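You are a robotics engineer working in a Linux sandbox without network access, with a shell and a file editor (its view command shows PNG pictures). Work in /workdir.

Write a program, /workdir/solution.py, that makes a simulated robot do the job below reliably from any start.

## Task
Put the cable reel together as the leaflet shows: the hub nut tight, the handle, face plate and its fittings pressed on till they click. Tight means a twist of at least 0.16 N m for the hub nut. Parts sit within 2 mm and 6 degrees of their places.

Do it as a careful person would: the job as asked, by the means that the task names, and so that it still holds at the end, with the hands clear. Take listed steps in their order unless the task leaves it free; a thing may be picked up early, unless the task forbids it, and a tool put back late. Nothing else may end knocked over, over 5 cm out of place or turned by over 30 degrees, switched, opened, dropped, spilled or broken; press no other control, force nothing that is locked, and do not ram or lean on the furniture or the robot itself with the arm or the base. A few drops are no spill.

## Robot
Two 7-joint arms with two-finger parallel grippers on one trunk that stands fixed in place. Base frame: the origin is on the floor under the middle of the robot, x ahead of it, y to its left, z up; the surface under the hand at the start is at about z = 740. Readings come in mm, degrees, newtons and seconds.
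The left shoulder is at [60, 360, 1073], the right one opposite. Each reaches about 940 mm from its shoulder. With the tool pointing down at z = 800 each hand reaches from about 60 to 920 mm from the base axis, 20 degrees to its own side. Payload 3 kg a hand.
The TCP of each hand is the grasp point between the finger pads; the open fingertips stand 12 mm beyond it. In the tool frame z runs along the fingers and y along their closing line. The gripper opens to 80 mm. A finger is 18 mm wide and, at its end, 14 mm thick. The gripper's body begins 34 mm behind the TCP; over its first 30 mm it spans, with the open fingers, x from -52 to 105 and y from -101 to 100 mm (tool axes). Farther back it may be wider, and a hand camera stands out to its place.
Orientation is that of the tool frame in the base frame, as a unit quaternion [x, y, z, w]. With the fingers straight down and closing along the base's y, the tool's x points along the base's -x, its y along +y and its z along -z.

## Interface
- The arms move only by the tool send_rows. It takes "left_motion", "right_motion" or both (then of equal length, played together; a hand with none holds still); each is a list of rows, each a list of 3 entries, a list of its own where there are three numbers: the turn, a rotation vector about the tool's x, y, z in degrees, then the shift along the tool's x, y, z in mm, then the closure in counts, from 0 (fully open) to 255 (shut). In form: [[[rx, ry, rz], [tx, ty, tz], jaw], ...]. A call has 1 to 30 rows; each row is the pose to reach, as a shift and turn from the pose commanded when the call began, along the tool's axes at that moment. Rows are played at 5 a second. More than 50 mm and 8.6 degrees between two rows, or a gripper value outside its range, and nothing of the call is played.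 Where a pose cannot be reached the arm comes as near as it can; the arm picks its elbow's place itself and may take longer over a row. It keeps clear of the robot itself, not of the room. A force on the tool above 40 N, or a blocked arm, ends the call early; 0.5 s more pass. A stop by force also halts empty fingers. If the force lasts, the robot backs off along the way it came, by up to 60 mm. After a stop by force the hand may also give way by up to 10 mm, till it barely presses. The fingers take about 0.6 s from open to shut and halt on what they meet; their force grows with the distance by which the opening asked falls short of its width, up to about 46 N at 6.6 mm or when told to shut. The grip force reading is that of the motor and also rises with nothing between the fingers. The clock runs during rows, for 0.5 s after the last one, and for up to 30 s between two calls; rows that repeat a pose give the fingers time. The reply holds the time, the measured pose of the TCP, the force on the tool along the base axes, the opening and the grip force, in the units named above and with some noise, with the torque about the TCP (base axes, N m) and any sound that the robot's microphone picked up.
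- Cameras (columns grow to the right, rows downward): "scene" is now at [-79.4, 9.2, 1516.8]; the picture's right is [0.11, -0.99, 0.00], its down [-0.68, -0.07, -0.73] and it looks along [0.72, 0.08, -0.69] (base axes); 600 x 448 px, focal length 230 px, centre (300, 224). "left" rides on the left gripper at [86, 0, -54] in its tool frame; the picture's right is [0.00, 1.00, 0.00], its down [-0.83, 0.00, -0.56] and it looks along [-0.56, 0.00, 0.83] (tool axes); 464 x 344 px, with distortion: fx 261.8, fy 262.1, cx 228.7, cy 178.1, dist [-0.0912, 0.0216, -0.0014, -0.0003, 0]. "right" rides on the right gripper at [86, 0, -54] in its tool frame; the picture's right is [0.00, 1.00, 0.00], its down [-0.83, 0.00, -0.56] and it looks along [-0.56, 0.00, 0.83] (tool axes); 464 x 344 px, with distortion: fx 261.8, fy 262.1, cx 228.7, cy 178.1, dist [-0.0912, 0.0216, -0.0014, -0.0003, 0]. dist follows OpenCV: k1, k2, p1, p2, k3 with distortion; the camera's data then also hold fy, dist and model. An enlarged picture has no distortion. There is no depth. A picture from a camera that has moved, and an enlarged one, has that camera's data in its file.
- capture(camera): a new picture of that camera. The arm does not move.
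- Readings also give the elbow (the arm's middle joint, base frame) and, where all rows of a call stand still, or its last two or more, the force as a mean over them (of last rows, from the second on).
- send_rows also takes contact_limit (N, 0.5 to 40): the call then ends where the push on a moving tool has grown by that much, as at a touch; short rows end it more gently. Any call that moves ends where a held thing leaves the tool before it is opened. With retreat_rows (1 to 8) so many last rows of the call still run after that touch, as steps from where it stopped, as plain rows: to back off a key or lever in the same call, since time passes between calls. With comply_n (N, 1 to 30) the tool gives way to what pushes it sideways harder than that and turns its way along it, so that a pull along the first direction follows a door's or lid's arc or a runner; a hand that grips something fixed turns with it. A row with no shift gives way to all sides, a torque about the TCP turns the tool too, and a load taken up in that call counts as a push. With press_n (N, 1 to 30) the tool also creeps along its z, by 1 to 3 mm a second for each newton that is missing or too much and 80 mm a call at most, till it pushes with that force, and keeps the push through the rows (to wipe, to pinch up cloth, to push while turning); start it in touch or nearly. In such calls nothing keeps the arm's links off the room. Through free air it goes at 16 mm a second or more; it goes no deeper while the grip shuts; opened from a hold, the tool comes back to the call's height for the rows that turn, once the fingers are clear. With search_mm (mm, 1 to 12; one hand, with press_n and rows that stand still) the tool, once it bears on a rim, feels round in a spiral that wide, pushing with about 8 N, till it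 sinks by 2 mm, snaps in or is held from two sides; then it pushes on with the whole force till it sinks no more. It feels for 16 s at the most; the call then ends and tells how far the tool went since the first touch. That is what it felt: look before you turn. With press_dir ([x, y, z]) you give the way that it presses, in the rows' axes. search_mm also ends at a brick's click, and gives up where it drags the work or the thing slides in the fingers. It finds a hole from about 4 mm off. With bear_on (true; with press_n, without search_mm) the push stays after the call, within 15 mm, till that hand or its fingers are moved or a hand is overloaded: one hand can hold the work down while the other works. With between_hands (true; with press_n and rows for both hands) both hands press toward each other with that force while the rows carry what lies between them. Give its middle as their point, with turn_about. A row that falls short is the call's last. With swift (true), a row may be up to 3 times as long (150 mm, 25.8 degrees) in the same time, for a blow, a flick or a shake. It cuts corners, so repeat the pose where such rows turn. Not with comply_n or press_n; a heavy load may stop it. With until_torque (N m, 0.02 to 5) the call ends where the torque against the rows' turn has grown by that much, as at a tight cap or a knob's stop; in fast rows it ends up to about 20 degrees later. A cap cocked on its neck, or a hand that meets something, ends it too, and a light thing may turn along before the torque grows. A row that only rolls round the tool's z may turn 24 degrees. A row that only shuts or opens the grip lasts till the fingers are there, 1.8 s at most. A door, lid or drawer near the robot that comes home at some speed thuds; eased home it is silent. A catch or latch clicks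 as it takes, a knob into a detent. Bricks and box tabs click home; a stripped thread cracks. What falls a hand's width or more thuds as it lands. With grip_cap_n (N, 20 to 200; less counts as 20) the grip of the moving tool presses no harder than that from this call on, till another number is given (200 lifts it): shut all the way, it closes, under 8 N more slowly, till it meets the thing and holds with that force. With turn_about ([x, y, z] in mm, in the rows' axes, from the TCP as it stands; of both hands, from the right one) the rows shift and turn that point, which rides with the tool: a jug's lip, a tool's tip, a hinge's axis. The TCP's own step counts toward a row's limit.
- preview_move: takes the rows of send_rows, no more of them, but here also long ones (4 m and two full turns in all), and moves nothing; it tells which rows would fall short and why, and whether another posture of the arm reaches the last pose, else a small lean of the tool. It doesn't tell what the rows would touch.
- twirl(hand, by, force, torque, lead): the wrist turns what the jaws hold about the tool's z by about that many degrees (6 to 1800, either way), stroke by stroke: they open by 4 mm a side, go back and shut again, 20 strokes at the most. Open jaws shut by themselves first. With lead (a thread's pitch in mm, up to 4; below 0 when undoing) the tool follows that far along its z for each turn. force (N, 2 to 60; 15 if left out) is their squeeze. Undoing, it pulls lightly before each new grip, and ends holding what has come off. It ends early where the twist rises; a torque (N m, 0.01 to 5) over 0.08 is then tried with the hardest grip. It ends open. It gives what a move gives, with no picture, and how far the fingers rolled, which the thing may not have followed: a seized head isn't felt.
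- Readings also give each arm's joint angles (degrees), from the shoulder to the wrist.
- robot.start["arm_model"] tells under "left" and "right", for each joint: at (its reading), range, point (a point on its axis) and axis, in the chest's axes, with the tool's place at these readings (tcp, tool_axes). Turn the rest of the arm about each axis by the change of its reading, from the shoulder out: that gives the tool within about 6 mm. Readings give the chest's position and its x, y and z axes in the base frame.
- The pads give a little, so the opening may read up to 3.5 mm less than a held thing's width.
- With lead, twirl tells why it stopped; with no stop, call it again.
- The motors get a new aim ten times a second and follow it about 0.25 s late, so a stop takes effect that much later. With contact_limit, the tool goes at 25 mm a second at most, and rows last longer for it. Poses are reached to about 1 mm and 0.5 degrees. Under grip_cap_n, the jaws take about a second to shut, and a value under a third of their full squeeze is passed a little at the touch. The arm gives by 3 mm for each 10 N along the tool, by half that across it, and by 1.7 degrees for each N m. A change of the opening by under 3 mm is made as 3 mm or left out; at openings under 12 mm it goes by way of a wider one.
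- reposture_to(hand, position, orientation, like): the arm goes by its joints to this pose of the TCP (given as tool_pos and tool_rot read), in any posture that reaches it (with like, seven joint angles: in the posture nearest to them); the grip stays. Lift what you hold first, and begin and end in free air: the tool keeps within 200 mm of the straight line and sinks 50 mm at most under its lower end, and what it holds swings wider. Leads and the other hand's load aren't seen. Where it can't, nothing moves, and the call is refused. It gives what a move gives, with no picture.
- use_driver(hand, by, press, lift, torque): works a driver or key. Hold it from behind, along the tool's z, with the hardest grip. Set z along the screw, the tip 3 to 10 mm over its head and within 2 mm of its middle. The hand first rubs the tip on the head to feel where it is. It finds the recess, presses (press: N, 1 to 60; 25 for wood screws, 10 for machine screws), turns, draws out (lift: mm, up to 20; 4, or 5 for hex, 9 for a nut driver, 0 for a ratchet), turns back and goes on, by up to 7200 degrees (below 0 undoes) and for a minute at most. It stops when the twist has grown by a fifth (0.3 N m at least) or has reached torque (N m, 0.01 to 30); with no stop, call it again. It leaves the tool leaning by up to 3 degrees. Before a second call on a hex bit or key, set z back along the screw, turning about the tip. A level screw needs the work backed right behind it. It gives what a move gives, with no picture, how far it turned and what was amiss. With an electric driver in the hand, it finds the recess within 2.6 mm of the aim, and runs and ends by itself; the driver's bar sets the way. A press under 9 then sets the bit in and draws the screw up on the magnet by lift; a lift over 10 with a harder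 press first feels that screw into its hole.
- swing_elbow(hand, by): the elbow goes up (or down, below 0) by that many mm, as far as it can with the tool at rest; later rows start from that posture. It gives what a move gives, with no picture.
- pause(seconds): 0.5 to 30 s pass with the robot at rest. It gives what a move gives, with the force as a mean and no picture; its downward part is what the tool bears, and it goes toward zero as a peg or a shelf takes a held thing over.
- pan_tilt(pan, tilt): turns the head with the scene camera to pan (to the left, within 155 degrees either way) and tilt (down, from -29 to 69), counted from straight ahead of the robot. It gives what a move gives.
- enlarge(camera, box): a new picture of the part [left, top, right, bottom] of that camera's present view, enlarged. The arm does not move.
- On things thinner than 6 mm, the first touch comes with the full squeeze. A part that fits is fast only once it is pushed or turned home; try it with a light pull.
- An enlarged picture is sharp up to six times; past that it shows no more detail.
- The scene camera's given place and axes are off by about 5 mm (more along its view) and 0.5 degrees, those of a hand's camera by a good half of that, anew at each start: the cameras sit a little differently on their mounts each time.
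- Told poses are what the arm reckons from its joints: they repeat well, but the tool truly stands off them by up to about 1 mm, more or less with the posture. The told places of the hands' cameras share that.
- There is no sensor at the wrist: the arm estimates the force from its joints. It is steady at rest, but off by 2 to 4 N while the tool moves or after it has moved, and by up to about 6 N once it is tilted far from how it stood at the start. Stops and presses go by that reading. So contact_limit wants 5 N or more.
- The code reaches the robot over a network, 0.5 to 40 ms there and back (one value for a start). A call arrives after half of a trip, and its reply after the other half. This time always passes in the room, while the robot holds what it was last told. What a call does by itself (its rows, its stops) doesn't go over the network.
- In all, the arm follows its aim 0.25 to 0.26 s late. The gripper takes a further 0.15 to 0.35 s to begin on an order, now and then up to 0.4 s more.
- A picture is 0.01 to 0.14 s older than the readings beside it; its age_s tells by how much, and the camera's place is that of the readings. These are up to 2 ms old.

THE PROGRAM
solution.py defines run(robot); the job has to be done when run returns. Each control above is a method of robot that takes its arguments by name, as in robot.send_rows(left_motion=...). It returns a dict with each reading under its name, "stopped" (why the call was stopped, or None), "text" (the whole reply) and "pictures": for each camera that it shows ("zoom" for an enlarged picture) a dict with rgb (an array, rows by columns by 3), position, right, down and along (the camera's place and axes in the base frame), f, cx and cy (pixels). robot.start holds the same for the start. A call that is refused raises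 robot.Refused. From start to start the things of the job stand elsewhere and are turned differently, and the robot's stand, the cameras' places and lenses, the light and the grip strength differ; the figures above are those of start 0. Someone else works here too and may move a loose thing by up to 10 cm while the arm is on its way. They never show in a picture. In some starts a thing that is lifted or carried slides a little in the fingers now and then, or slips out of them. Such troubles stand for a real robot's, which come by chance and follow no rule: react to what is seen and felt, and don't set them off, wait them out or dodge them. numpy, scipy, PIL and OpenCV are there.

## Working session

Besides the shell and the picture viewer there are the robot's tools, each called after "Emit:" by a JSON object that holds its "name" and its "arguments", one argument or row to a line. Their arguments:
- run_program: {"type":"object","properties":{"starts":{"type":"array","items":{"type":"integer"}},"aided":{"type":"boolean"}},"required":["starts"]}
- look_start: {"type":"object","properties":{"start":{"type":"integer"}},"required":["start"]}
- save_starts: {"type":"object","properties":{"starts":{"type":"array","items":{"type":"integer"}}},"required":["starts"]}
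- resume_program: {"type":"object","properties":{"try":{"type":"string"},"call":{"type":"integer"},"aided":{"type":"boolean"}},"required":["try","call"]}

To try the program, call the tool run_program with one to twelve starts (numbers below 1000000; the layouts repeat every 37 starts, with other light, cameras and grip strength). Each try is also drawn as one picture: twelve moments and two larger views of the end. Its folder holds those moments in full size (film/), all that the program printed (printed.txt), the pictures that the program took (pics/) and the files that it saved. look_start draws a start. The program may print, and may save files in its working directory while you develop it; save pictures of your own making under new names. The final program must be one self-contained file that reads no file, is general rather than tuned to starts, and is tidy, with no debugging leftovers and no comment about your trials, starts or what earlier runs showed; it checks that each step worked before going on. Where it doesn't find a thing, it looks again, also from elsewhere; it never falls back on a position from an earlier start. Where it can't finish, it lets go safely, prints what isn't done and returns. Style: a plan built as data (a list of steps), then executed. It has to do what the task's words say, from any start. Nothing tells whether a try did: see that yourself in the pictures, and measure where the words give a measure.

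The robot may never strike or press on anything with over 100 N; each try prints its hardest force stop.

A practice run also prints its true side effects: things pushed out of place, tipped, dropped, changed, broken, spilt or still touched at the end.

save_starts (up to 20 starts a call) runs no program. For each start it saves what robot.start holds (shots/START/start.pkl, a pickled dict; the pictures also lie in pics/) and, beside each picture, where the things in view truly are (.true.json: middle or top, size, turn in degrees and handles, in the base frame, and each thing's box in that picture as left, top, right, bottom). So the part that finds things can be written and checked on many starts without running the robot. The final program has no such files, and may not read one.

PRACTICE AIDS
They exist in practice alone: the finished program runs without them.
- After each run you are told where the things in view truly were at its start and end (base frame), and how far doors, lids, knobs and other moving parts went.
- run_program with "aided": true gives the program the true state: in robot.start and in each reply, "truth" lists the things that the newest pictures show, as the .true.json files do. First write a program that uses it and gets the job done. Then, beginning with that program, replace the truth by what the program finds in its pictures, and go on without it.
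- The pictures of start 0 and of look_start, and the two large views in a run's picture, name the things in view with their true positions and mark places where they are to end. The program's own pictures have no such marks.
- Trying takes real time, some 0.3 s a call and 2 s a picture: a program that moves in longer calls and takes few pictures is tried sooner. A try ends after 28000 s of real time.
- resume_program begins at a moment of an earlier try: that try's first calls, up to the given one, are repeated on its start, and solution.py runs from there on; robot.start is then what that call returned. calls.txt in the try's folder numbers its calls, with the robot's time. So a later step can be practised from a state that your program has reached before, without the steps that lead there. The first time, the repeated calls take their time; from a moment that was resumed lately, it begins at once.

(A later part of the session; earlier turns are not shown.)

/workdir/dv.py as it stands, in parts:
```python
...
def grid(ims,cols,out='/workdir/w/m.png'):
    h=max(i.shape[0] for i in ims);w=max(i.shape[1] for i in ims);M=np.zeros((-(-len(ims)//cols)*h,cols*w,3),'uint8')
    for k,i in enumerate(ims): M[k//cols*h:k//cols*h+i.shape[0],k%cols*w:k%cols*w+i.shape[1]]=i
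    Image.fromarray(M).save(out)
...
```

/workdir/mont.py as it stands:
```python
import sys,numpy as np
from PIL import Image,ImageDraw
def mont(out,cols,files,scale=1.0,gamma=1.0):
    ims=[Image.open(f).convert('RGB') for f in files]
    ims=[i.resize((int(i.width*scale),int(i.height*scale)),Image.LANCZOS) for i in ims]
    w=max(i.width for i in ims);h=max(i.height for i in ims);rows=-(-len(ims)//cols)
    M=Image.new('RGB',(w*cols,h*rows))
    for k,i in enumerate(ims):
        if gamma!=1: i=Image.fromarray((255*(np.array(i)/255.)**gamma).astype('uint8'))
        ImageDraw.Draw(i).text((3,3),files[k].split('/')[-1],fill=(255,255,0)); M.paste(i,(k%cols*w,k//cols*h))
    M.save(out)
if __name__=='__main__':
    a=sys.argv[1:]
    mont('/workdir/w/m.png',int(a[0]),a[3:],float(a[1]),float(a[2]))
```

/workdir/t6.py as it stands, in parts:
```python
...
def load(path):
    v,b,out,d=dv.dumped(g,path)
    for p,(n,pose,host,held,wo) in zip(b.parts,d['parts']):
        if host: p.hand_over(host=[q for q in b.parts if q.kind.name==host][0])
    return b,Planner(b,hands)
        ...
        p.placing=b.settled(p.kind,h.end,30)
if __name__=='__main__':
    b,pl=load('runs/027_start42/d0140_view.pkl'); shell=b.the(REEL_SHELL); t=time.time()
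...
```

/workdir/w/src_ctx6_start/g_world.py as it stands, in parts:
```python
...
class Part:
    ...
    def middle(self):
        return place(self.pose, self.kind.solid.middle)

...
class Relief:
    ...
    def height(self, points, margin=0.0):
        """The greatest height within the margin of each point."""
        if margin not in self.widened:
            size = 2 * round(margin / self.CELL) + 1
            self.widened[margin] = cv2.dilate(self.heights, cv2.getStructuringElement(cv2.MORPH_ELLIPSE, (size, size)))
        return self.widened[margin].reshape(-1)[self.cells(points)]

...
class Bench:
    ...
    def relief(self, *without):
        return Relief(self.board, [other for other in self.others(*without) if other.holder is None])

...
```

```bash
cd /workdir && cat src/e_arm.py; cat dev.py | head -120; cat dv.py
```

```text
# ---------------------------------------------------------------- the arms

class Setback(Exception):
    """A step went wrong, and may be tried anew."""


POINTING_DOWN = rot_y(180)
UPPER_ARM, FOREARM, FOREARM_BEND, WRIST_OFFSET, WRIST_TO_TOOL = 326.6, 392.8, 12.1, 88.0, 207.0
EASY_POSTURE = (0, -30, 0, 150, 0, 60, 0)
ROLL_RANGE = (-192.0, 102.0)    # of the last joint, clear of its ends


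def tool_pose(position, yaw=0.0, lean=0.0):
    """Fingers down; at yaw 0 the camera is on the robot's side, and a lean above 0 raises it."""
    return shift(*position) @ rot_z(yaw) @ POINTING_DOWN @ rot_y(lean)


def split_turn(pose):
    """A tool's orientation as its swing away from pointing down and its yaw."""
    swing = swung(-UP, pose[:3, 2])
    return turn_between(np.eye(4), swing), heading(-(swing.T @ pose)[:3, 0])


class Hand:
    """One arm with its gripper and camera."""

    def __init__(self, link, side):
        self.link, self.side, self.sign = link, side, 1 if side == "left" else -1
        model = link.robot.start["arm_model"][side]
        self.shoulder = np.array(link.robot.start["chest position"], float) + model["point"][0]
        self.mount, self.tint, self.aim, self.jaw = CAMERA_MOUNT, 1.0, self.pose, 0

    def reading(self, name):
        return np.array(self.link.readings[f"{self.side}_{name}"], float)

    @property
    def pose(self):
        pose = shift(*self.reading("tool_pos"))
        pose[:3, :3] = Rotation.from_quat(self.reading("tool_rot")).as_matrix()
        return pose

    @property
    def gap(self):
        return float(self.reading("finger_gap"))

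    @property
    def force(self):
        return self.reading("force")

    def posture(self, poses):
        """Stretch (mm), forearm twist, wrist bend and roll with the elbow up, for an array of tool poses."""
        fingers, flange = poses[:, :3, 2], poses[:, :3, 3] - WRIST_TO_TOOL * poses[:, :3, 2] - self.shoulder
        offset = unit(flange * (1, 1, 0))
        for _ in range(6):
            wrist = flange - WRIST_OFFSET * offset
            stretch, ahead = np.linalg.norm(wrist, axis=1), unit(wrist * (1, 1, 0))
            corner = (stretch ** 2 + FOREARM ** 2 - UPPER_ARM ** 2) / (2 * stretch * FOREARM)
            pitch = np.arcsin(wrist[:, 2] / stretch) - np.arccos(np.clip(corner, -1, 1)) - np.radians(FOREARM_BEND)
            forearm = ahead * np.cos(pitch)[:, None] + UP * np.sin(pitch)[:, None]
            hinge = unit(np.cross(forearm, fingers))
            offset = np.cross(fingers, hinge)
        twist = np.degrees(np.arccos(np.clip((hinge * np.cross(UP, ahead)).sum(1), -1, 1)))
        bend = np.degrees(np.arccos(np.clip((forearm * fingers).sum(1), -1, 1)))
        roll = np.degrees(np.arctan2((offset * poses[:, :3, 1]).sum(1), -(offset * poses[:, :3, 0]).sum(1)))
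        return stretch, twist, bend, wrap(-self.sign * roll + 45) - 45

    def strain(self, poses):
        """How awkward each tool pose is for this arm: 0 at ease, infinite out of reach."""
        stretch, twist, bend, roll = self.posture(poses)
        spare_roll = np.minimum(roll - ROLL_RANGE[0], ROLL_RANGE[1] - roll)
        cost = ((np.maximum(stretch - 660, 0) / 25) ** 2 + (np.maximum(30 - bend, 0) / 10) ** 2
                + (np.maximum(twist - 70, 0) / 25) ** 2 + (np.maximum(25 - spare_roll, 0) / 20) ** 2
                + 0.3 * (roll / 180) ** 2)
        fine = (stretch > 235) & (stretch < 708) & (bend > 7) & (bend < 150) & (twist < 115) & (spare_roll > 0)
        return np.where(fine, cost, np.inf)

    def line(self, start, end, speed):
        """Poses a row apart from start to end, turning the way that the wrist allows."""
        (swing_a, yaw_a), (swing_b, yaw_b) = split_turn(start), split_turn(end)
        rolls = self.posture(np.array([start, end]))[3]
        if start is self.aim:
            rolls[0] += 360 * round((self.reading("joint angles")[6] - rolls[0]) / 360)
        roll_a, roll_b = self.sign * rolls
        sweep = wrap(heading(end[:3, 3] - self.shoulder) - heading(start[:3, 3] - self.shoulder))
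        turn = roll_b - roll_a + sweep + wrap(yaw_b - yaw_a - (roll_b - roll_a + sweep))
        count = int(max(norm(end[:3, 3] - start[:3, 3]) / (speed / 5), (abs(turn) + norm(swing_b - swing_a)) / 7.5)) + 1
        shares = np.arange(1, count + 1) / count
        if count > 1:
            shares = np.r_[0.35 / count, shares[:-1], 1 - 0.35 / count, 1]
        return [shift(*(start[:3, 3] + s * (end[:3, 3] - start[:3, 3]))) @ spin(swing_a + s * (swing_b - swing_a))
                @ rot_z(yaw_a + s * turn) @ POINTING_DOWN for s in shares]

    def play(self, poses, **options):
        """Send the tool through the poses; returns why it stopped early, if it did."""
        for first in range(0, len(poses), 20):
            back = inverse(self.aim)
            steps = [back @ pose for pose in poses[first:first + 20]]
            rows = [[turn_between(np.eye(4), step).tolist(), step[:3, 3].tolist(), self.jaw] for step in steps]
            reply = self.link.call("send_rows", **{f"{self.side}_motion": rows}, **options)
            self.aim = trued(poses[first + len(steps) - 1])
            if reply["stopped"] or "press_n" in options:
                self.aim = self.pose
            if reply["stopped"]:
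                return reply["stopped"]
        return None

    def trust_reading(self, share):
        """Rows count from the commanded pose, which is never told: keep its estimate near the measured one."""
        error = np.r_[self.pose[:3, 3] - self.aim[:3, 3], turn_between(self.aim, self.pose)]
        far = norm(error[:3]) > 1.5 or norm(error[3:]) > 0.8
        self.aim = nudged(self.aim, error * (1.0 if far else share), self.aim[:3, 3])

    def move(self, *poses, speed=220.0, **options):
        """Go through free air, in straight lines."""
        path = [pose for a, b in zip((self.aim, *poses), poses) for pose in self.line(a, b, speed)]
        stopped = self.play(path + path[-1:], **options)
        self.trust_reading(0.4)
        return stopped

    def settle(self, pose, point=(0, 0, 0), tolerance=0.2, tries=6):
        """Bring a point of the tool to within the tolerance, sideways, of where the pose has it."""
        for _ in range(tries):
            error = place(pose, point) - place(self.pose, point)
            if norm(error[:2]) < tolerance and abs(error[2]) < 0.6 and norm(turn_between(self.pose, pose)) < 0.35:
                return
            self.trust_reading(0.6)
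            self.move(pose, speed=40)

    @property
    def upper_arm_twist(self):
        """How far the arm has strayed from holding its elbow up."""
        return abs(self.reading("joint angles")[2])

    def straighten(self, pose):
        """Go to a pose in free air with the elbow up, if it has strayed."""
        if self.upper_arm_twist > 12:
            self.link.call("reposture_to", hand=self.side, position=pose[:3, 3].tolist(), like=list(EASY_POSTURE),
                           orientation=Rotation.from_matrix(pose[:3, :3]).as_quat().tolist())
            self.aim = self.pose

    def set_jaw(self, gap):
        """The opening to ask for with the next rows."""
        self.jaw = int(np.clip(round(255 * (1 - gap / 80)), 0, 255))

    def open_to(self, gap):
        self.set_jaw(gap)
        return self.play([self.aim] * 3)

    def creep(self, pose, limit):
        """Go slowly to a pose, or until the tool touches something."""
        return self.play(self.line(self.aim, pose, 25), contact_limit=limit)

    def push(self, force, rows=6, **options):
        """Press straight down."""
        return self.play([self.aim] * rows, press_n=force, press_dir=(-self.aim[2, :3]).tolist(), **options)

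    def ease(self):
        """End a push, which leaves the commanded pose far under the tool."""
        self.push(4, comply_n=1.5)
        self.aim = shift(z=-2.5) @ self.pose

    def rest(self):
        self.link.call("pause", seconds=0.5)

    def twist(self):
        """The torque on the tool about the upright, as a mean of some readings."""
        readings = []
        for _ in range(4):
            self.rest()
            readings.append(self.reading("moment")[2])
        return np.mean(readings)


class Link:
    """The line to the robot, with the newest readings and a count of the clips that hold."""

    def __init__(self, robot):
        self.robot, self.readings, self.clicks = robot, robot.start, 0

    def call(self, name, **arguments):
        reply = getattr(self.robot, name)(**arguments)
        if "t" in reply:
            self.readings = reply
        heard = " ".join(line for line in reply["text"].splitlines() if line.startswith("heard"))
        self.clicks += heard.count("snap") + heard.count("click") - heard.count("pop")
        return reply

    def enlarge(self, camera, directions):
        """An enlarged picture that holds the given directions (in the camera's frame)."""
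        lens = self.robot.start["pictures"][camera]
        size = np.array(lens["rgb"].shape[1::-1], float)
        flat = np.clip(directions[:, :2] / np.maximum(directions[:, 2:], 1.0), -1.4, 1.4)
        squared = (flat ** 2).sum(1, keepdims=True)
        k1, k2 = lens.get("dist", (0, 0))[:2]
        pixels = np.clip((lens["cx"], lens["cy"]) + lens["f"] * flat * (1 + k1 * squared + k2 * squared ** 2), 0, size)
        extent = size * np.clip((np.ptp(pixels, axis=0) / size).max(), 1 / 6, 1)
        corner = np.clip((pixels.min(0) + pixels.max(0) - extent) / 2, 0, size - extent)
        box = np.minimum(np.r_[corner, corner + extent], np.tile(size, 2))
        return self.zoom(camera, box)

    def zoom(self, camera, box):
        return self.call("enlarge", camera=camera, box=[float(side) for side in box])["pictures"]["zoom"]


# ---- development logging (never part of the final program)
np.set_printoptions(suppress=True, linewidth=200, precision=1)
import time as _time, pickle as _pickle, os as _os
from PIL import Image as _Image
_S = dict(n=0, calls=0, link=None)
_logfile = open('dev.log', 'w')
def _log(*a): _print(f"[{_S['calls']} t{_S['link'].readings['t']:.0f}]" if _S['link'] else '', *a, file=_logfile, flush=True)
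_print = print
def print(*a, **k):
    _print(*a, **k)
    if 'file' not in k:
        import sys, traceback
        _print(*a, file=_logfile, flush=True)
        if sys.exc_info()[0] and not issubclass(sys.exc_info()[0], Setback): traceback.print_exc(file=_logfile)
def _draw(view, solid, pose, name):
    im = (255 * (np.clip(view.rgb, 0, 255) / 255.) ** 0.6).astype('uint8')
    for so, po in (solid if isinstance(solid, list) else [(solid, pose)]):
        pts, px, n = view.outline(so, po)
        if len(px):
            o, s = view.edges_near(px, n, 3); hit = (s * np.exp(-0.5 * (o / 1.5) ** 2)).max(1)
            for p, h in zip(px, hit): cv2.circle(im, (int(p[0] * 16), int(p[1] * 16)), 10, (0, 255, 0) if h > 0.4 else (255, 0, 255), -1, cv2.LINE_AA, 4)
    _S['n'] += 1; _Image.fromarray(im).save(f"v{_S['n']:03d}_{name.replace(' ', '_')}.jpg", quality=88); return f"v{_S['n']:03d}"
def _wrap(owner, name):
    def deco(f):
        old = getattr(owner, name) if owner else globals()[name]
        new = lambda *a, **k: f(old, *a, **k)
        setattr(owner, name, new) if owner else globals().__setitem__(name, new)
    return deco
_calls = None
@_wrap(Link, 'call')
def _(old, self, name, **k):
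    global _calls
    _S['link'] = self; r = old(self, name, **k); _S['calls'] += 1
    _calls = _calls or open('calls.log', 'w')
    side = k.get('hand') or ('left' if 'left_motion' in k else 'right' if 'right_motion' in k else _S.get('side', 'left')); _S['side'] = side
    opts = {a: b for a, b in k.items() if a in ('press_n', 'search_mm', 'contact_limit', 'by')}
    heard = [l for l in r['text'].splitlines() if l.startswith('heard')]
    stop = (r.get('stopped') or '').replace('the force on the tool changed by as much as was asked', 'TOUCH').split('; the commanded')[0]
    if 't' in r:
        line = ' '.join(map(str, (name, side[0], opts or '', stop[:170], heard or '', np.array(r[f'{side}_tool_pos']), 'F', np.array(r[f'{side}_force']), 'Mz', r[f'{side}_moment'][2], 'gap', r[f'{side}_finger_gap'])))
        print(_S['calls'], r['t'], line, 'elbow', np.array(r[f'{side}_elbow']), 'q', np.round(r[f'{side}_joint angles']).astype(int), len(k.get(f'{side}_motion', [])), file=_calls, flush=True)
        if stop or heard or k.get('press_n', 0) > 5 or name == 'twirl': _log('   ', line)
    return r
def _dump(eyes, hand, view, tag, without=()):
    b = eyes.bench
    parts = [(p.kind.name, p.pose, p.host and p.host.kind.name, p.holder is not None, p in without) for p in b.parts]
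    _pickle.dump(dict(png=cv2.imencode('.png', np.clip(view.rgb + 0.5, 0, 255).astype('uint8'))[1], f=view.f, cx=view.centre[0] + .5, cy=view.centre[1] + .5, pose=view.pose, tint=view.tint, tool=hand.pose, gap=hand.gap, side=hand.side, board=b.board, parts=parts),
                 open(f"d{_S['calls']:04d}_{tag}.pkl", 'wb'))
@_wrap(Eyes, 'view')
def _(old, self, hand, points, pad, part):
    v = old(self, hand, points, pad, part); _dump(self, hand, v, 'view', [part] + self.bench.riders(part)); return v
@_wrap(Eyes, 'panorama')
def _(old, self, hand, station):
    v = old(self, hand, station); _dump(self, hand, v, 'pano'); return v
@_wrap(Eyes, 'inspect')
def _(old, self, part):
    before = part.middle; r = old(self, part); _log('  inspected', part.kind.name, r, before, part.middle, f'tilt {tilt_of(part.kind.tidied(part.pose)):.0f}'); return r
@_wrap(Eyes, 'refit')
def _(old, self, part, view, slack, reach, *a):
    before = part.pose; r = old(self, part, view, slack, reach, *a); m = part.kind.solid.middle
    _log('  see', part.kind.name, 'held' if part.holder else '', f'{r.score:.2f}/{r.points}', place(r.pose, m) - place(before, m), turn_between(before, r.pose), _draw(view, self.bench.shape(part), r.pose, part.kind.name)); return r
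@_wrap(None, 'search')
def _(old, kind, scans, bench, relief, spots, lie, views=None):
    t = _time.process_time(); r = old(kind, scans, bench, relief, spots, lie, views)
    _log('  search', kind.name, 'anyhow' if lie is ANYHOW else 'things' if lie is ON_THINGS else '', f'{_time.process_time() - t:.0f}s', f'{r.score:.2f}', place(r.pose, kind.solid.middle), f'tilt {tilt_of(kind.tidied(r.pose)):.0f} head {heading(r.pose[:3,2]):.0f} yaw {heading(r.pose[:3,0]):.0f}', [_draw(v, kind.solid, r.pose, 'inspect') for v in views or []]); return r
@_wrap(Eyes, 'take_stock')
def _(old, self, views, kinds, *a):
    r = old(self, views, kinds, *a)
    for v in views[-2:]: b = v.blockers; v.blockers = b[:1]; _draw(v, [(BOARD, self.bench.board)] + self.bench.blockers(), None, 'stock'); v.blockers = b
    return r
@_wrap(Eyes, 'calibrate')
def _(old, self, hand):
    old(self, hand); c = inverse(CAMERA_MOUNT) @ hand.mount; _log('  mount', hand.side, c[:3, 3], turn_between(np.eye(4), c))
@_wrap(Fitter, 'take')
def _(old, self, part, hop):
    _log(' take', part.kind.name, hop.hand.side, f'price {hop.price:.1f} last {hop.is_last} width {hop.width} lean', *(f'{tilt_of(p @ hop.grasp @ POINTING_DOWN):.0f}' for p in (hop.start, hop.end)), part.middle, hop.end[:3, 3]); return old(self, part, hop)
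@_wrap(Mover, 'grip')
def _(old, self, hand, part, width):
    old(self, hand, part, width); _log('  grip', hand.gap, hand.force)
@_wrap(Mover, 'release')
def _(old, self, hand, part, host=None):
    _log('  release', part.kind.name, (inverse(host.pose) @ part.pose)[:3, 3] if host else part.middle, hand.force); old(self, hand, part, host)
@_wrap(Planner, 'better_place')
def _(old, self, shell, work):
    r = old(self, shell, work); _log(' better', shell.pose[:2, 3], r and (r[0].kind.name, r[1].hand.side, round(r[1].price, 1), r[1].end[:2, 3], round(heading((r[1].end @ inverse(r[1].start))[:3, 0])))); return r
@_wrap(None, 'carry_out')
def _(old, step, fitter, setbacks):
    _S['link'] = fitter.link; _log('STEP', step.title, f'cpu {_time.process_time():.0f}'); return old(step, fitter, setbacks)
"""dev helpers: load the sources, load saved pictures, draw overlays"""
import glob,json,sys,numpy as np,cv2
from PIL import Image
def load(*names):
    g={}
    for f in sorted(glob.glob('/workdir/src/*.py')):
        if not names or f.split('/')[-1][0] in names: exec(compile(open(f).read(),f,'exec'),g)
    return g
def pic(path):
    d=json.load(open(path+'.json')); d={k:(np.array(v) if isinstance(v,list) else v) for k,v in d.items()}
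    d['rgb']=np.array(Image.open(path+'.png').convert('RGB')); return d
def back(d,u,v,z):
    r=d['along']+d['right']*(u-d['cx'])/d['f']+d['down']*(v-d['cy'])/d['f']
    return d['position']+r*(z-d['position'][2])/r[2]
def ortho(d,c,z,half,yaw=0,n=700,gamma=0.6,grid=10):
    a=np.radians(yaw); s=np.linspace(-half,half,n); X,Y=np.meshgrid(s,-s)
    P=np.stack([c[0]+X*np.cos(a)-Y*np.sin(a),c[1]+X*np.sin(a)+Y*np.cos(a),X*0+z],-1)-d['position']
    zz=P@d['along']; u=d['cx']+d['f']*(P@d['right'])/zz; v=d['cy']+d['f']*(P@d['down'])/zz
    im=cv2.remap(d['rgb'],u.astype('f4'),v.astype('f4'),cv2.INTER_CUBIC); im=(255*(im/255.)**gamma).astype('uint8')
    for g in np.arange(-(half//grid)*grid,half,grid):
        k=int(round((g+half)/(2*half)*(n-1)))
        im[k,::4]=(0,255,0); im[::4,k]=(0,255,0); cv2.putText(im,str(int(g)),(k,10),0,0.35,(255,255,0)); cv2.putText(im,str(int(-g)),(0,k),0,0.35,(255,255,0))
    return im
def grid(ims,cols,out='/workdir/w/m.png'):
    h=max(i.shape[0] for i in ims);w=max(i.shape[1] for i in ims);M=np.zeros((-(-len(ims)//cols)*h,cols*w,3),'uint8')
    for k,i in enumerate(ims): M[k//cols*h:k//cols*h+i.shape[0],k%cols*w:k%cols*w+i.shape[1]]=i
    Image.fromarray(M).save(out)
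def campose(d):
    P=np.eye(4); M=np.c_[d['right'],d['down'],d['along']]; U,_,Vt=np.linalg.svd(M); P[:3,:3]=U@Vt; P[:3,3]=d['position']; return P
def draw(view,items,gamma=0.55,scale=1.0):
    im=(255*(view.rgb/255.)**gamma).astype('uint8')
    if scale!=1: im=cv2.resize(im,None,fx=scale,fy=scale,interpolation=cv2.INTER_CUBIC)
    for solid,pose in items:
        pts,px,n=view.outline(solid,pose)
        if not len(px): continue
        o,s=view.edges_near(px,n,3); hit=(s*np.exp(-0.5*(o/1.2)**2)).max(1)
        for p,h in zip(px,hit):
            q=((p+0.5)*scale-0.5)*16
            cv2.circle(im,(int(q[0]),int(q[1])),10,(0,255,0) if h>0.4 else (255,0,255),-1,cv2.LINE_AA,4)
    return im
def dumped(g,path,bench=None):
    """view, bench, parts left out"""
    import pickle
    d=pickle.load(open(path,'rb')); d['rgb']=cv2.imdecode(d['png'],1)
    K={k.name:k for k in g['KINDS']}; b=g['Bench'](); b.board=d['board']; out=[]
    for name,pose,host,held,without in d['parts']:
        b.parts.append(g['Part'](K[name],pose))
        if without: out.append(b.parts[-1])
    v=g['View'](d,d['pose'],[(g['fingers'](round(d['gap'])),d['tool'])]+(b.blockers(*out) if 'view' in path else []),d['tint'])
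    return v,b,out,d
```

```bash
cd /workdir && grep -n "reset cap\|make_room\|better\|slide" runs/028_start42/dev.log | cut -c1-200 | head -50; ls runs/028_start42 | head -30; ls runs/028_start42/*.pkl | wc -l
```

```text
12:[32 t34]   search reset cap  0s 0.86 [783.9  50.4 755. ] tilt 0 head -175 yaw -0 []
21:[35 t68]  better [707.8 228.7] ('reel shell', 'left', np.float64(0.0), array([687.8, 128.7]), 45)
137:[466 t803]  better [683.6 126.6] None
161:[525 t897] STEP fit the reset cap cpu 99
163:[528 t901]  better [683.5 126.6] None
164:fit the reset cap: there is no way to take the reset cap to its place
166:[543 t928]   search reset cap things 0s 0.69 [787.4  51.4 753.9] tilt 0 head -130 yaw 2 ['v075', 'v076']
167:[543 t928]   inspected reset cap True [783.9  50.4 755. ] [787.4  51.4 755. ] tilt 0
169:[548 t938]  better [683.6 126.4] None
170:fit the reset cap: there is no way to take the reset cap to its place
172:[561 t960]   search reset cap things 0s 0.57 [786.7  51.6 753.1] tilt 1 head 170 yaw 11 ['v079', 'v080']
173:[561 t960]   inspected reset cap True [787.4  51.4 755. ] [787.6  51.3 755. ] tilt 0
175:[566 t969]  better [683.4 127. ] None
176:fit the reset cap: there is no way to take the reset cap to its place
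178:[579 t992]   search reset cap things 0s 0.64 [787.2  51.7 754.2] tilt 0 head 175 yaw 7 ['v083', 'v084']
179:[579 t992]   inspected reset cap True [787.6  51.3 755. ] [786.6  51.9 755. ] tilt 0
181:[584 t1001]  better [683.5 126.8] None
182:fit the reset cap: there is no way to take the reset cap to its place
184:[598 t1025]   search reset cap things 0s 0.68 [787.6  51.2 754.7] tilt 0 head 171 yaw -2 ['v087', 'v088']
185:[598 t1025]   inspected reset cap True [786.6  51.9 755. ] [787.7  51.2 755. ] tilt 0
187:[603 t1035]  better [683.5 127.1] None
188:fit the reset cap: there is no way to take the reset cap to its place
190:[617 t1057]   search reset cap things 0s 0.63 [786.9  51.4 753.4] tilt 1 head 179 yaw 11 ['v091', 'v092']
191:[617 t1057]   inspected reset cap True [787.7  51.2 755. ] [786.5  51.5 752.8] tilt 1
193:[622 t1067]  better [683.5 126.9] None
194:fit the reset cap: there is no way to take the reset cap to its place
196:[638 t1091]   search reset cap things 0s 0.69 [787.8  51.2 754.9] tilt 0 head 176 yaw 0 ['v095', 'v096']
197:[638 t1091]   inspected reset cap True [786.5  51.5 752.8] [787.8  51.2 755. ] tilt 0
199:[643 t1101]  better [683.4 126.6] None
200:fit the reset cap: there is no way to take the reset cap to its place
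202:[657 t1123]   search reset cap things 0s 0.41 [787.2  51.3 753.6] tilt 1 head -132 yaw -2 ['v099', 'v100']
203:[657 t1123]   inspected reset cap False [787.8  51.2 755. ] [787.8  51.2 755. ] tilt 0
204:[667 t1133]   search reset cap  0s 0.00 [ 0.  -0.   5.5] tilt 0 head 0 yaw 0 []
205:[676 t1141]   search reset cap  0s 0.00 [ 0.  -0.   5.5] tilt 0 head 0 yaw 0 []
206:[676 t1141]   search reset cap things 0s 0.00 [ 0.  -0.   5.5] tilt 0 head 0 yaw 0 []
207:[676 t1141]   search reset cap anyhow 0s 0.00 [ 0.  -0.   5.5] tilt 0 head 0 yaw 0 []
208:[676 t1141]   search reset cap anyhow 0s 0.00 [ 0.  -0.   5.5] tilt 0 head 0 yaw 0 []
209:[685 t1151]   search reset cap  0s 0.00 [ 0.  -0.   5.5] tilt 0 head 0 yaw 0 []
210:[695 t1160]   search reset cap  0s 0.00 [ 0.  -0.   5.5] tilt 0 head 0 yaw 0 []
211:[705 t1169]   search reset cap  0s 0.00 [ 0.  -0.   5.5] tilt 0 head 0 yaw 0 []
212:[715 t1177]   search reset cap  0s 0.00 [ 0.  -0.   5.5] tilt 0 head 0 yaw 0 []
213:[725 t1186]   search reset cap  0s 0.00 [ 0.  -0.   5.5] tilt 0 head 0 yaw 0 []
214:[735 t1194]   search reset cap  0s 0.61 [780.3  48.6 757.5] tilt 90 head 147 yaw -39 []
216:[738 t1199]  better [683.5 126.8] None
217:fit the reset cap: there is no way to take the reset cap to its place
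218:Not done: fit the reset cap; fit the pilot lens; fit the winding peg; fit the winding peg; fit the winding peg; turn the face plate's label toward the handle; make sure that all clips hold
calls.log
calls.txt
d0018_pano.pkl
d0032_pano.pkl
d0035_view.pkl
d0041_view.pkl
d0052_view.pkl
d0057_view.pkl
d0068_view.pkl
d0070_view.pkl
d0081_view.pkl
d0092_view.pkl
d0101_view.pkl
d0103_view.pkl
d0113_view.pkl
d0117_view.pkl
d0125_view.pkl
d0127_view.pkl
d0136_view.pkl
d0140_view.pkl
d0152_view.pkl
d0155_view.pkl
d0158_view.pkl
d0166_pano.pkl
d0169_view.pkl
d0185_view.pkl
d0188_view.pkl
d0196_pano.pkl
d0204_pano.pkl
d0212_pano.pkl
99
```

```bash
cd /workdir && cat > t7.py <<'EOF'
from t6 import *
def topmap(b, marks=(), out=None, scale=1.0):
    r=b.relief(); xs=np.arange(950,380,-1/scale); ys=np.arange(520,-420,-1/scale)
    X,Y=np.meshgrid(xs,ys,indexing='ij'); H=r.height(np.stack([X,Y,X*0],-1))
    im=cv2.applyColorMap(np.clip((H-735)*3,0,255).astype('uint8'),cv2.COLORMAP_JET)[...,::-1].copy()
    for x in range(400,950,100): cv2.putText(im,str(x),(0,int((950-x)*scale)),0,.4,(255,255,255)); im[int((950-x)*scale),::6]=255
    for y in range(-400,520,100): cv2.putText(im,str(y),(int((520-y)*scale),10),0,.4,(255,255,255)); im[::6,int((520-y)*scale)]=255
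    for p in b.parts:
        if p.host is None: cv2.putText(im,p.kind.name.split()[-1],(int((520-p.middle[1])*scale),int((950-p.middle[0])*scale)),0,.4,(255,255,255))
    if out: dv.grid([im],1,out)
    return im
if __name__=='__main__':
    ims=[topmap(load(p)[0],scale=.8) for p in sys.argv[1:]]
    dv.grid(ims,2)
EOF
ls runs/028_start42/*.pkl | sed -n '3p;60,75p'; grep -n "no way" runs/028_start46/dev.log | head -3; grep -n "no way" runs/028_start44/dev.log | head
```

```text
runs/028_start42/d0035_view.pkl
runs/028_start42/d0507_view.pkl
runs/028_start42/d0509_view.pkl
runs/028_start42/d0519_view.pkl
runs/028_start42/d0528_view.pkl
runs/028_start42/d0533_view.pkl
runs/028_start42/d0537_view.pkl
runs/028_start42/d0543_view.pkl
runs/028_start42/d0548_view.pkl
runs/028_start42/d0553_view.pkl
runs/028_start42/d0558_view.pkl
runs/028_start42/d0561_view.pkl
runs/028_start42/d0566_view.pkl
runs/028_start42/d0571_view.pkl
runs/028_start42/d0576_view.pkl
runs/028_start42/d0579_view.pkl
runs/028_start42/d0584_view.pkl
263:fit the winding peg: there is no way to take the winding peg to its place
269:fit the winding peg: there is no way to take the winding peg to its place
275:fit the winding peg: there is no way to take the winding peg to its place
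66:fit the lead guide: there is no way to take the lead guide to its place
124:fit the hub nut: there is no way to take the hub nut to its place
```

```bash
cd /workdir && sed -n '260,268p' runs/028_start46/dev.log | cut -c1-200; sed -n '55,200p' runs/028_start44/dev.log | cut -c1-190
```

```text
[759 t1307] STEP fit the winding peg cpu 142
[762 t1311]   see face plate  0.76/1554 [ 0.6  0.  -0.1] [0.1 0.1 1.7] v122
[762 t1311]  better [661.1 -29.4] None
fit the winding peg: there is no way to take the winding peg to its place
[767 t1351]   see face plate  0.77/1561 [-0.3  0.3 -0.2] [ 0.1  0.1 -0. ] v123
[777 t1371]   search winding peg things 0s 0.56 [ 713.  -116.   761.4] tilt 0 head 66 yaw -3 ['v124', 'v125']
[777 t1371]   inspected winding peg True [ 713.6 -117.2  761.5] [ 713.  -116.1  761.5] tilt 0
[782 t1381]   see face plate  0.76/1552 [ 0.  -0.3  0.1] [-0.   0.   0.1] v126
[782 t1381]  better [660.7 -29.3] None
fit the lead guide: the lead guide slipped out of the fingers
[154 t253]   see reel shell  0.69/1204 [-0.4  0.  -0.4] [-0.   0.   0.1] v022
[160 t263]   search lead guide things 1s 0.26 [605.3  76.7 810.1] tilt 89 head 90 yaw 66 ['v023', 'v024']
[160 t263]   inspected lead guide False [606.3  76.  780.1] [606.3  76.  780.1] tilt 0
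[169 t270]   search lead guide  4s 0.40 [ 524.  -177.4  771. ] tilt 17 head 174 yaw 56 []
[177 t277]   search lead guide  2s 0.58 [603.9 103.3 770.8] tilt 0 head -144 yaw 159 []
[180 t284]   see reel shell  0.72/1136 [0.2 0.  0.3] [-0.  -0.1 -0. ] v027
[180 t284]  better [680.6  24.9] ('reel shell', 'left', np.float64(0.0), array([760.6, 124.9]), 75)
[183 t289]   see reel shell  0.75/1021 [ 0.   0.6 -0.1] [ 0.  -0.   0.1] v028
[187 t297]   grip 5.8 [ 1.8 -2.6 -0.8]
[194 t307]   see reel shell  0.76/1217 [-4.7 -1.3  0. ] [-0.  -0.  -4.8] v029
fit the lead guide: there is no way to take the lead guide to its place
[199 t318]   see reel shell  0.74/1243 [-0.5  0.  -0.3] [-0.   0.1  0. ] v030
[206 t330]   search lead guide things 0s 0.73 [604.3 102.9 770.5] tilt 0 head 137 yaw 159 ['v031', 'v032']
[206 t330]   inspected lead guide True [603.9 103.3 770.8] [604.3 102.9 770.8] tilt 0
[206 t330]  take lead guide left price 0.1 last True width 17 lean 0 0 [604.3 102.9 770.8] [681.8  71.3 758.7]
[209 t333]   see lead guide  0.72/298 [0.2 0.2 0. ] [-0.   0.   0.2] v033
[213 t339]   grip 16.2 [ 1.7 -2.1  0.6]
[218 t346]   see lead guide held 0.75/263 [-0.1 -0.4  0.3] [-0.4  0.8  0. ] v034
[220 t347]   see reel shell  0.71/620 [0.8 0.7 0.3] [ 0.1 -0.1 -0.2] v035
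[225 t354]     send_rows l {'contact_limit': 6} stopped in row 4 (left hand): TOUCH  [682.1  72.6 838.7] F [ 1.8 -2.6  0.1] Mz -0.04 gap 16.2
[226 t355]     send_rows l {'press_n': 10}   [682.3  72.5 823.1] F [ 1.7 -1.3  0.9] Mz 0.01 gap 16.2
[228 t358]   release lead guide [89.8 -0.8  8.8] [2.1 0.1 4.2]
[233 t364]   see lead guide  0.79/138 [-0.4  0.9 -0.1] [-0.3 -0.   0.1] v036
[233 t364] STEP fit the nylon washer cpu 71
[233 t364]  take nylon washer left price 0.5 last True width 36 lean 0 0 [574.8 143.5 753.5] [755.7 124.5 765.4]
[237 t369]   see nylon washer  0.86/273 [ 0.8 -0.4 -0. ] [-0.  0.  0.] v037
[242 t376]   grip 34.9 [4.3 0.  0.3]
[247 t382]   see nylon washer held 0.83/229 [ 0.1 -0.   0. ] [-0.1  0.2  0. ] v038
[249 t383]   see reel shell  0.62/793 [-0.3  0.6  0.2] [ 0.   0.1 -0.5] v039
[254 t392]   release nylon washer [-0.  -0.  15.6] [ 2.  -0.8 -0.3]
[259 t397]   see nylon washer  0.83/213 [ 0.2 -0.1  0. ] [-0.2  0.1  0. ] v040
[259 t397] STEP fit the winding drum cpu 73
[259 t397]  take winding drum left price 0.0 last True width 4 lean 0 0 [828.7 322.6 767.9] [755.3 125.  766.9]
[263 t401]   see winding drum  0.68/880 [0.8 0.3 0.1] [-0.  0.  2.] v041
[267 t407]   grip 3.2 [ 2.5 -0.4  1.1]
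[272 t413]   see winding drum held 0.63/458 [-1.4  0.2 -0.1] [-0.1  0.3  0. ] v042
[274 t414]   see reel shell  0.71/277 [-0.1 -0.2 -0. ] [-0.   0.   0.3] v043
[279 t424]   release winding drum [ 0.3 -0.7 16.4] [ 2.2 -2.7  1.3]
[284 t430]   see winding drum  0.67/848 [-0.5  0.6 -0.4] [ 0.  -0.1 -0. ] v044
[284 t430] STEP fit the nylon washer cpu 74
[291 t439]   search nylon washer things 0s 0.74 [524.1 357.8 752.7] tilt 0 head -130 yaw 10 ['v045', 'v046']
[291 t439]   inspected nylon washer True [523.6 358.6 753.4] [524.1 357.8 753.5] tilt 0
[291 t439]  take nylon washer left price 0.6 last True width 36 lean 10 10 [524.1 357.8 753.5] [755.2 124.9 775.4]
[294 t446]   see nylon washer  0.77/272 [-0.5 -0.   0.1] [ 0. -0. -0.] v047
[299 t453]   grip 33.8 [ 2.  -0.6 -1.2]
[304 t461]   see nylon washer held 0.83/220 [0.  0.  0.1] [ 0.3  0.1 -0. ] v048
[306 t462]   see reel shell  0.78/717 [0.3 0.2 0. ] [ 0.1 -0.1  0.4] v049
[309 t468]     send_rows l {'contact_limit': 6} stopped in row 7 (left hand): TOUCH  [755.4 124.4 790.8] F [2.  0.6 1.1] Mz 0.01 gap 33.8
[309 t468]   release nylon washer [-0.1  0.  25.6] [2.  0.6 1.1]
[314 t474]   see nylon washer  0.83/244 [ 0.2 -0.1 -0.3] [-0.1 -0.  -0. ] v050
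[314 t474] STEP fit the hub nut cpu 76
[314 t474]  take hub nut left price 0.4 last True width 31.2 lean 0 0 [528.8  52.1 756.7] [755.5 125.1 790.6]
[319 t481]   see hub nut  0.55/385 [ 0.7 -0.3  0.5] [0.1 0.1 1.8] v051
[324 t488]   grip 31.0 [ 2.2 -0.9 -1.4]
[327 t493] LET GO at [742.6 120.8 834.4]
fit the hub nut: the hub nut slipped out of the fingers
[335 t506]   see reel shell  0.72/949 [-0.1 -0.5 -0.4] [-0.  0. -0.] v052
[341 t515]   search hub nut things 0s 0.00 [0.  0.  7.1] tilt 0 head 0 yaw 0 ['v053', 'v054']
[341 t515]   inspected hub nut False [755.4 124.6 798.3] [755.4 124.6 798.3] tilt 0
[349 t519]   search hub nut  1s 0.27 [620.  184.1 765.1] tilt 90 head -24 yaw -114 []
[357 t526]   search hub nut  1s 0.54 [627.5 181.5 756.6] tilt 0 head 160 yaw -2 []
[364 t537]   search hub nut things 4s 0.24 [625.  188.7 761.2] tilt 85 head -62 yaw 92 ['v057', 'v058']
[364 t537]   inspected hub nut True [627.5 181.5 756.6] [625.8 181.  752.6] tilt 2
[368 t548]   see reel shell  0.72/949 [-0.2 -0.5 -0.1] [-0.1  0.  -0. ] v059
[368 t548]  better [755.2 124.1] ('reel shell', 'left', np.float64(0.0), array([755.2, 304.1]), 0)
[371 t553]   see reel shell  0.66/739 [-0.2  0.5  0.2] [-0.  -0.  -1.1] v060
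[376 t561]   grip 4.3 [ 1.5 -2.  -0.6]
[383 t572]   see reel shell  0.66/851 [-3.3  2.3 -0.2] [-0.   0.  -1.9] v061
fit the hub nut: there is no way to take the hub nut to its place
[388 t582]   see reel shell  0.63/949 [-0.2  0.2  0.1] [-0.  0.  0.] v062
[395 t593]   search hub nut things 2s 0.21 [626.1 187.3 761.9] tilt 90 head 118 yaw 18 ['v063', 'v064']
[395 t593]   inspected hub nut True [625.8 181.  752.6] [626.  181.3 752.4] tilt 1
[395 t593]  take hub nut left price 1.3 last True width 31.2 lean 1 0 [626.  181.3 752.4] [752.3 305.8 790.3]
[398 t604]   see hub nut  0.48/398 [-1.5 -0.3  1.5] [-0.7 -0.5 -0.6] v065
[403 t611]   grip 30.2 [-0.3 -1.7 -1.2]
[408 t617]   see hub nut held 0.55/330 [ 0.9 -0.2 -0.4] [ 0.4  1.1 -1.5] v066
[410 t618]   see reel shell  0.65/679 [0.  0.1 0.3] [ 0.   0.1 -0.4] v067
[415 t626]   release hub nut [-0.   0.6 40.6] [ 1.6 -0.8 -1. ]
[420 t631]   see hub nut  0.60/386 [ -1.2   0.5 -10.1] [ 0.1 -0.8 -0.7] v068
[423 t635]   see reel shell  0.65/868 [ 0.  -0.3 -0. ] [-0.  -0.   0.5] v069
[426 t641]   see hub nut  0.55/225 [ 0.1  0.5 -5. ] [-7.5 -1.7 -1.8] v070
[429 t646]   see reel shell  0.64/867 [-0.3  0.3 -0.1] [-0.   0.  -0.1] v071
[432 t652]   see hub nut  0.20/390 [ 0.7 -0.1 -3.3] [2.3 3.  0.1] v072
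fit the hub nut: the hub nut doesn't sit in its place
[437 t661]   see reel shell  0.66/888 [ 0.1 -0.4 -0. ] [-0. -0. -0.] v073
[443 t670]   search hub nut things 2s 0.27 [743.9 308.8 797.6] tilt 95 head 158 yaw -31 ['v074', 'v075']
[443 t670]   inspected hub nut True [752.  305.9 798.6] [752.4 305.9 786.4] tilt 2
[443 t670]  take hub nut left price 1.2 last True width 31.2 lean 2 0 [752.4 305.9 786.4] [752.  305.5 790.5]
[446 t680]   see hub nut  0.61/381 [-1.2  0.4  1.8] [-0.5  0.8  0.6] v076
[449 t685]   grip 30.6 [ 1.6  0.  -0.4]
[454 t689]   see hub nut held 0.55/346 [ 1.2 -0.4 -1.1] [-0.2  1.4 -1.5] v077
[456 t690]   see reel shell  0.65/665 [ 0.4  0.2 -0. ] [ 0.   0.  -0.4] v078
[458 t695]   release hub nut [ 0.1  0.1 41. ] [ 3.  -1.   0.7]
[463 t700]   see hub nut  0.59/385 [ -0.9   0.2 -10.3] [0.2 1.4 0.1] v079
[466 t704]   see reel shell  0.66/872 [-0.3  0.  -0.1] [-0.  -0.   0.4] v080
[469 t710]   see hub nut  0.69/369 [  0.4   0.5 -10.1] [ 1.3 -0.7 -0.4] v081
[472 t716]   see reel shell  0.66/885 [-0.2  0.2  0.1] [ 0.  -0.  -0.1] v082
[475 t721]   see hub nut  0.22/392 [ 0.   0.2 -1.3] [-0.3  1.5 -1.1] v083
fit the hub nut: the hub nut doesn't sit in its place
[480 t731]   see reel shell  0.64/860 [-0.   0.1 -0.1] [-0.  0.  0.] v084
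[486 t740]   search hub nut things 2s 0.27 [745.3 308.5 793.9] tilt 82 head 162 yaw -133 ['v085', 'v086']
[486 t740]   inspected hub nut True [751.9 305.9 798.6] [752.5 305.4 789.5] tilt 178
[486 t740]  take hub nut left price 55.3 last False width 31.2 lean 18 45 [752.5 305.4 789.5] [593.8 174.2 771.9]
[490 t754]   see hub nut  0.55/428 [1.  0.8 0.9] [-0.3  0.8 -0.2] v087
[493 t760]   grip 29.9 [ 2.3 -1.7  0.5]
[500 t770]   see hub nut held 0.50/348 [ 0.1 -0.2  1.8] [-2.4  3.8 -2.3] v088
[501 t772]     send_rows l {'contact_limit': 6} stopped in row 7 (left hand): TOUCH  [594.3 174.  771.7] F [ 3.6 -2.   2.4] Mz 0.25 gap 29.9
[501 t772]   release hub nut [590.8 180.  768.5] [ 3.6 -2.   2.4]
[503 t775]  take hub nut left price 51.0 last False width 14.25 lean 5 5 [590.8 180.  765.1] [576.9  73.7 765.6]
[508 t783]   see hub nut  0.05/276 [-0.4  0.4 -0. ] [0.  0.  1.2] v089
[514 t793]   search hub nut things 0s 0.00 [0.  0.  7.1] tilt 0 head 0 yaw 0 ['v090', 'v091']
[514 t793]   inspected hub nut False [590.8 180.  765.1] [590.8 180.  765.1] tilt 90
[523 t802]   search hub nut  1s 0.45 [570.9 195.1 765.1] tilt 90 head 16 yaw 106 []
[531 t806]   search hub nut  0s 0.57 [580.8 194.  756.7] tilt 0 head 168 yaw 15 []
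[531 t806]  take hub nut left price 0.6 last True width 31.2 lean 10 10 [580.8 194.  756.7] [751.9 306.  790.4]
[534 t811]   see hub nut  0.45/392 [-0.8  0.1 -1.2] [ 0.  -0.  -0.3] v094
[537 t816]   grip 29.9 [ 2.8 -4.7 -2. ]
[542 t822]   see hub nut held 0.61/327 [ 0.4 -0.1 -1.6] [  0.1   1.5 -10. ] v095
[544 t824]   see reel shell  0.63/705 [ 0.8 -0.3  0.1] [ 0.  -0.  -0.3] v096
[549 t831]     send_rows l {'contact_limit': 6} stopped in row 4 (left hand): TOUCH  [752.1 305.2 807.7] F [ 0.2 -1.6  2. ] Mz 0.0 gap 29.9
[549 t831]   release hub nut [ 0.6  0.2 41.3] [ 0.2 -1.6  2. ]
[554 t836]   see hub nut  0.63/384 [-1.5 -0.4 -9.8] [-0.1 -1.1  2. ] v097
[554 t836] STEP tighten the hub nut cpu 138
[557 t840]   see reel shell  0.60/625 [-0.2  0.1  0.2] [-0.  0.  0.] v098
[561 t866]     twirl l {'by': 360}   [752.1 305.7 800.3] F [ 1.3 -0.8 -1.3] Mz -0.19 gap 46.1
[566 t895]     twirl l {'by': 360}   [751.5 305.8 800.3] F [ 1.3 -0.5  0.7] Mz 0.07 gap 46.1
[571 t924]     twirl l {'by': 360}   [752.5 306.4 801.2] F [ 1.5 -2.4 -0.3] Mz -0.15 gap 45.7
[574 t952]     twirl l {'by': 360}   [751.  305.5 799.9] F [ 1.4 -1.3 -0.7] Mz -0.18 gap 46.1
[577 t979]     twirl l {'by': 360}   [751.2 305.6 800.5] F [ 2.4 -2.1  0.5] Mz -0.12 gap 45.7
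[582 t1009]     twirl l {'by': 360}   [752.1 306.1 800. ] F [ 0.9 -2.2 -0.9] Mz -0.19 gap 46.1
[587 t1038]     twirl l {'by': 360}   [750.5 305.9 800.4] F [ 2.8 -1.4 -0.6] Mz 0.0 gap 45.7
[592 t1067]     twirl l {'by': 360}   [751.  306.6 800.4] F [ 1.9 -1.4 -0.9] Mz 0.07 gap 45.7
[597 t1097]     twirl l {'by': 360}   [752.6 306.5 800.2] F [ 0.6 -0.2 -0.3] Mz 0.04 gap 45.7
[602 t1126]     twirl l {'by': 360}   [752.4 306.2 800.8] F [2.  1.2 1.4] Mz -0.18 gap 46.1
[608 t1137]   see hub nut  0.38/383 [-2.1 -0.8 -5.9] [ 0.1  0.2 -1.1] v099
tighten the hub nut: the hub nut doesn't come tight
[613 t1146]   see reel shell  0.67/865 [-0.9  0.1 -0.2] [-0.  -0.   0.3] v100
[616 t1151]   see reel shell  0.59/622 [-0.  -0.  -0.1] [-0.  -0.   0.1] v101
[618 t1176]     twirl l {'by': 360}   [750.7 304.8 800.3] F [ 0.6 -2.4 -0.2] Mz 0.03 gap 46.1
[622 t1204]     twirl l {'by': 360}   [751.5 306.1 799.6] F [1.2 0.4 0.7] Mz -0.25 gap 47.2
[627 t1233]     twirl l {'by': 360}   [751.5 305.3 800. ] F [ 2.1 -1.6 -0.1] Mz -0.08 gap 46.1
[632 t1262]     twirl l {'by': 360}   [750.5 305.2 800.4] F [ 1.5 -1.2  0.7] Mz -0.13 gap 45.7
[636 t1290]     twirl l {'by': 360}   [751.1 305.6 800.6] F [ 1.6 -1.1 -1.3] Mz -0.09 gap 45.7
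[639 t1318]     twirl l {'by': 360}   [751.3 306.5 800. ] F [ 1.3 -1.5  1. ] Mz -0.07 gap 46.1
[643 t1346]     twirl l {'by': 360}   [750.8 306.3 799.9] F [ 0.2 -0.5 -0.5] Mz -0.03 gap 46.1
```

```bash
cd /workdir/runs/028_start44 && python /workdir/mont.py 4 0.75 1.0 v051* v057* v063* v064* v065* v066* v068* v070* v087* v094* v097* v099* && grep -n "NUT =" -B2 -A8 /workdir/src/c_parts.py
```

```text
31-WASHER = Solid([ring(7.4, 18, 8, 1, 0.5)], 1.5)
32-DRUM = Solid([tube(7.4, 77.7, 0, 4.4), tube(54, 58, 4.4, 36.6), tube(7.4, 13.8, 4.4, 8.6)], 2.0)
33:NUT = Solid([Posed(Prism(LOBE, 3, 14.25), rot_z(angle)) for angle in range(0, 360, 36)]
34-            + [tube(0, 13.8, 3, 14.25), tube(0, 10, 0, 3), tube(0, 4.2, 0, 13.45, cut=True),
35-               Lathe([(0, 13.45), (4.2, 13.45), (5, 14.25), (0, 14.25)], cut=True)], 1.2)
36-PLATE = Solid([tube(0, 94, 6.6, 16.6), tube(84, 88, 0, 6.6), square(0, 0, 58.5, 16.6, 24.6),
37-               square(0, 0, 51.6, 6.6, 24.6, cut=True), block(-22.3, 22.3, -62.4, -42, 16.6, 16.9)]
38-              + [stud(3, 16.6, 25.7, 0.5, pin) for pin in PEG_PINS]
39-              + [stud(2.9, 16.6, 23.6, 0.5, pin) for pin in (CAP_PIN, LENS_PIN)], 2.0)
40-SOCKET = Solid([square(0, 0, 58.9, 17, 24.3), square(0, 0, 50, 0, 17), block(-2.55, 2.55, 6.5, 15.7, 17, 24.3, cut=True)]
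41-               + [block(s * 7.35, s * 15, -13.8, -8.6, 17, 24.3, cut=True) for s in SIDES], 1.5)
```

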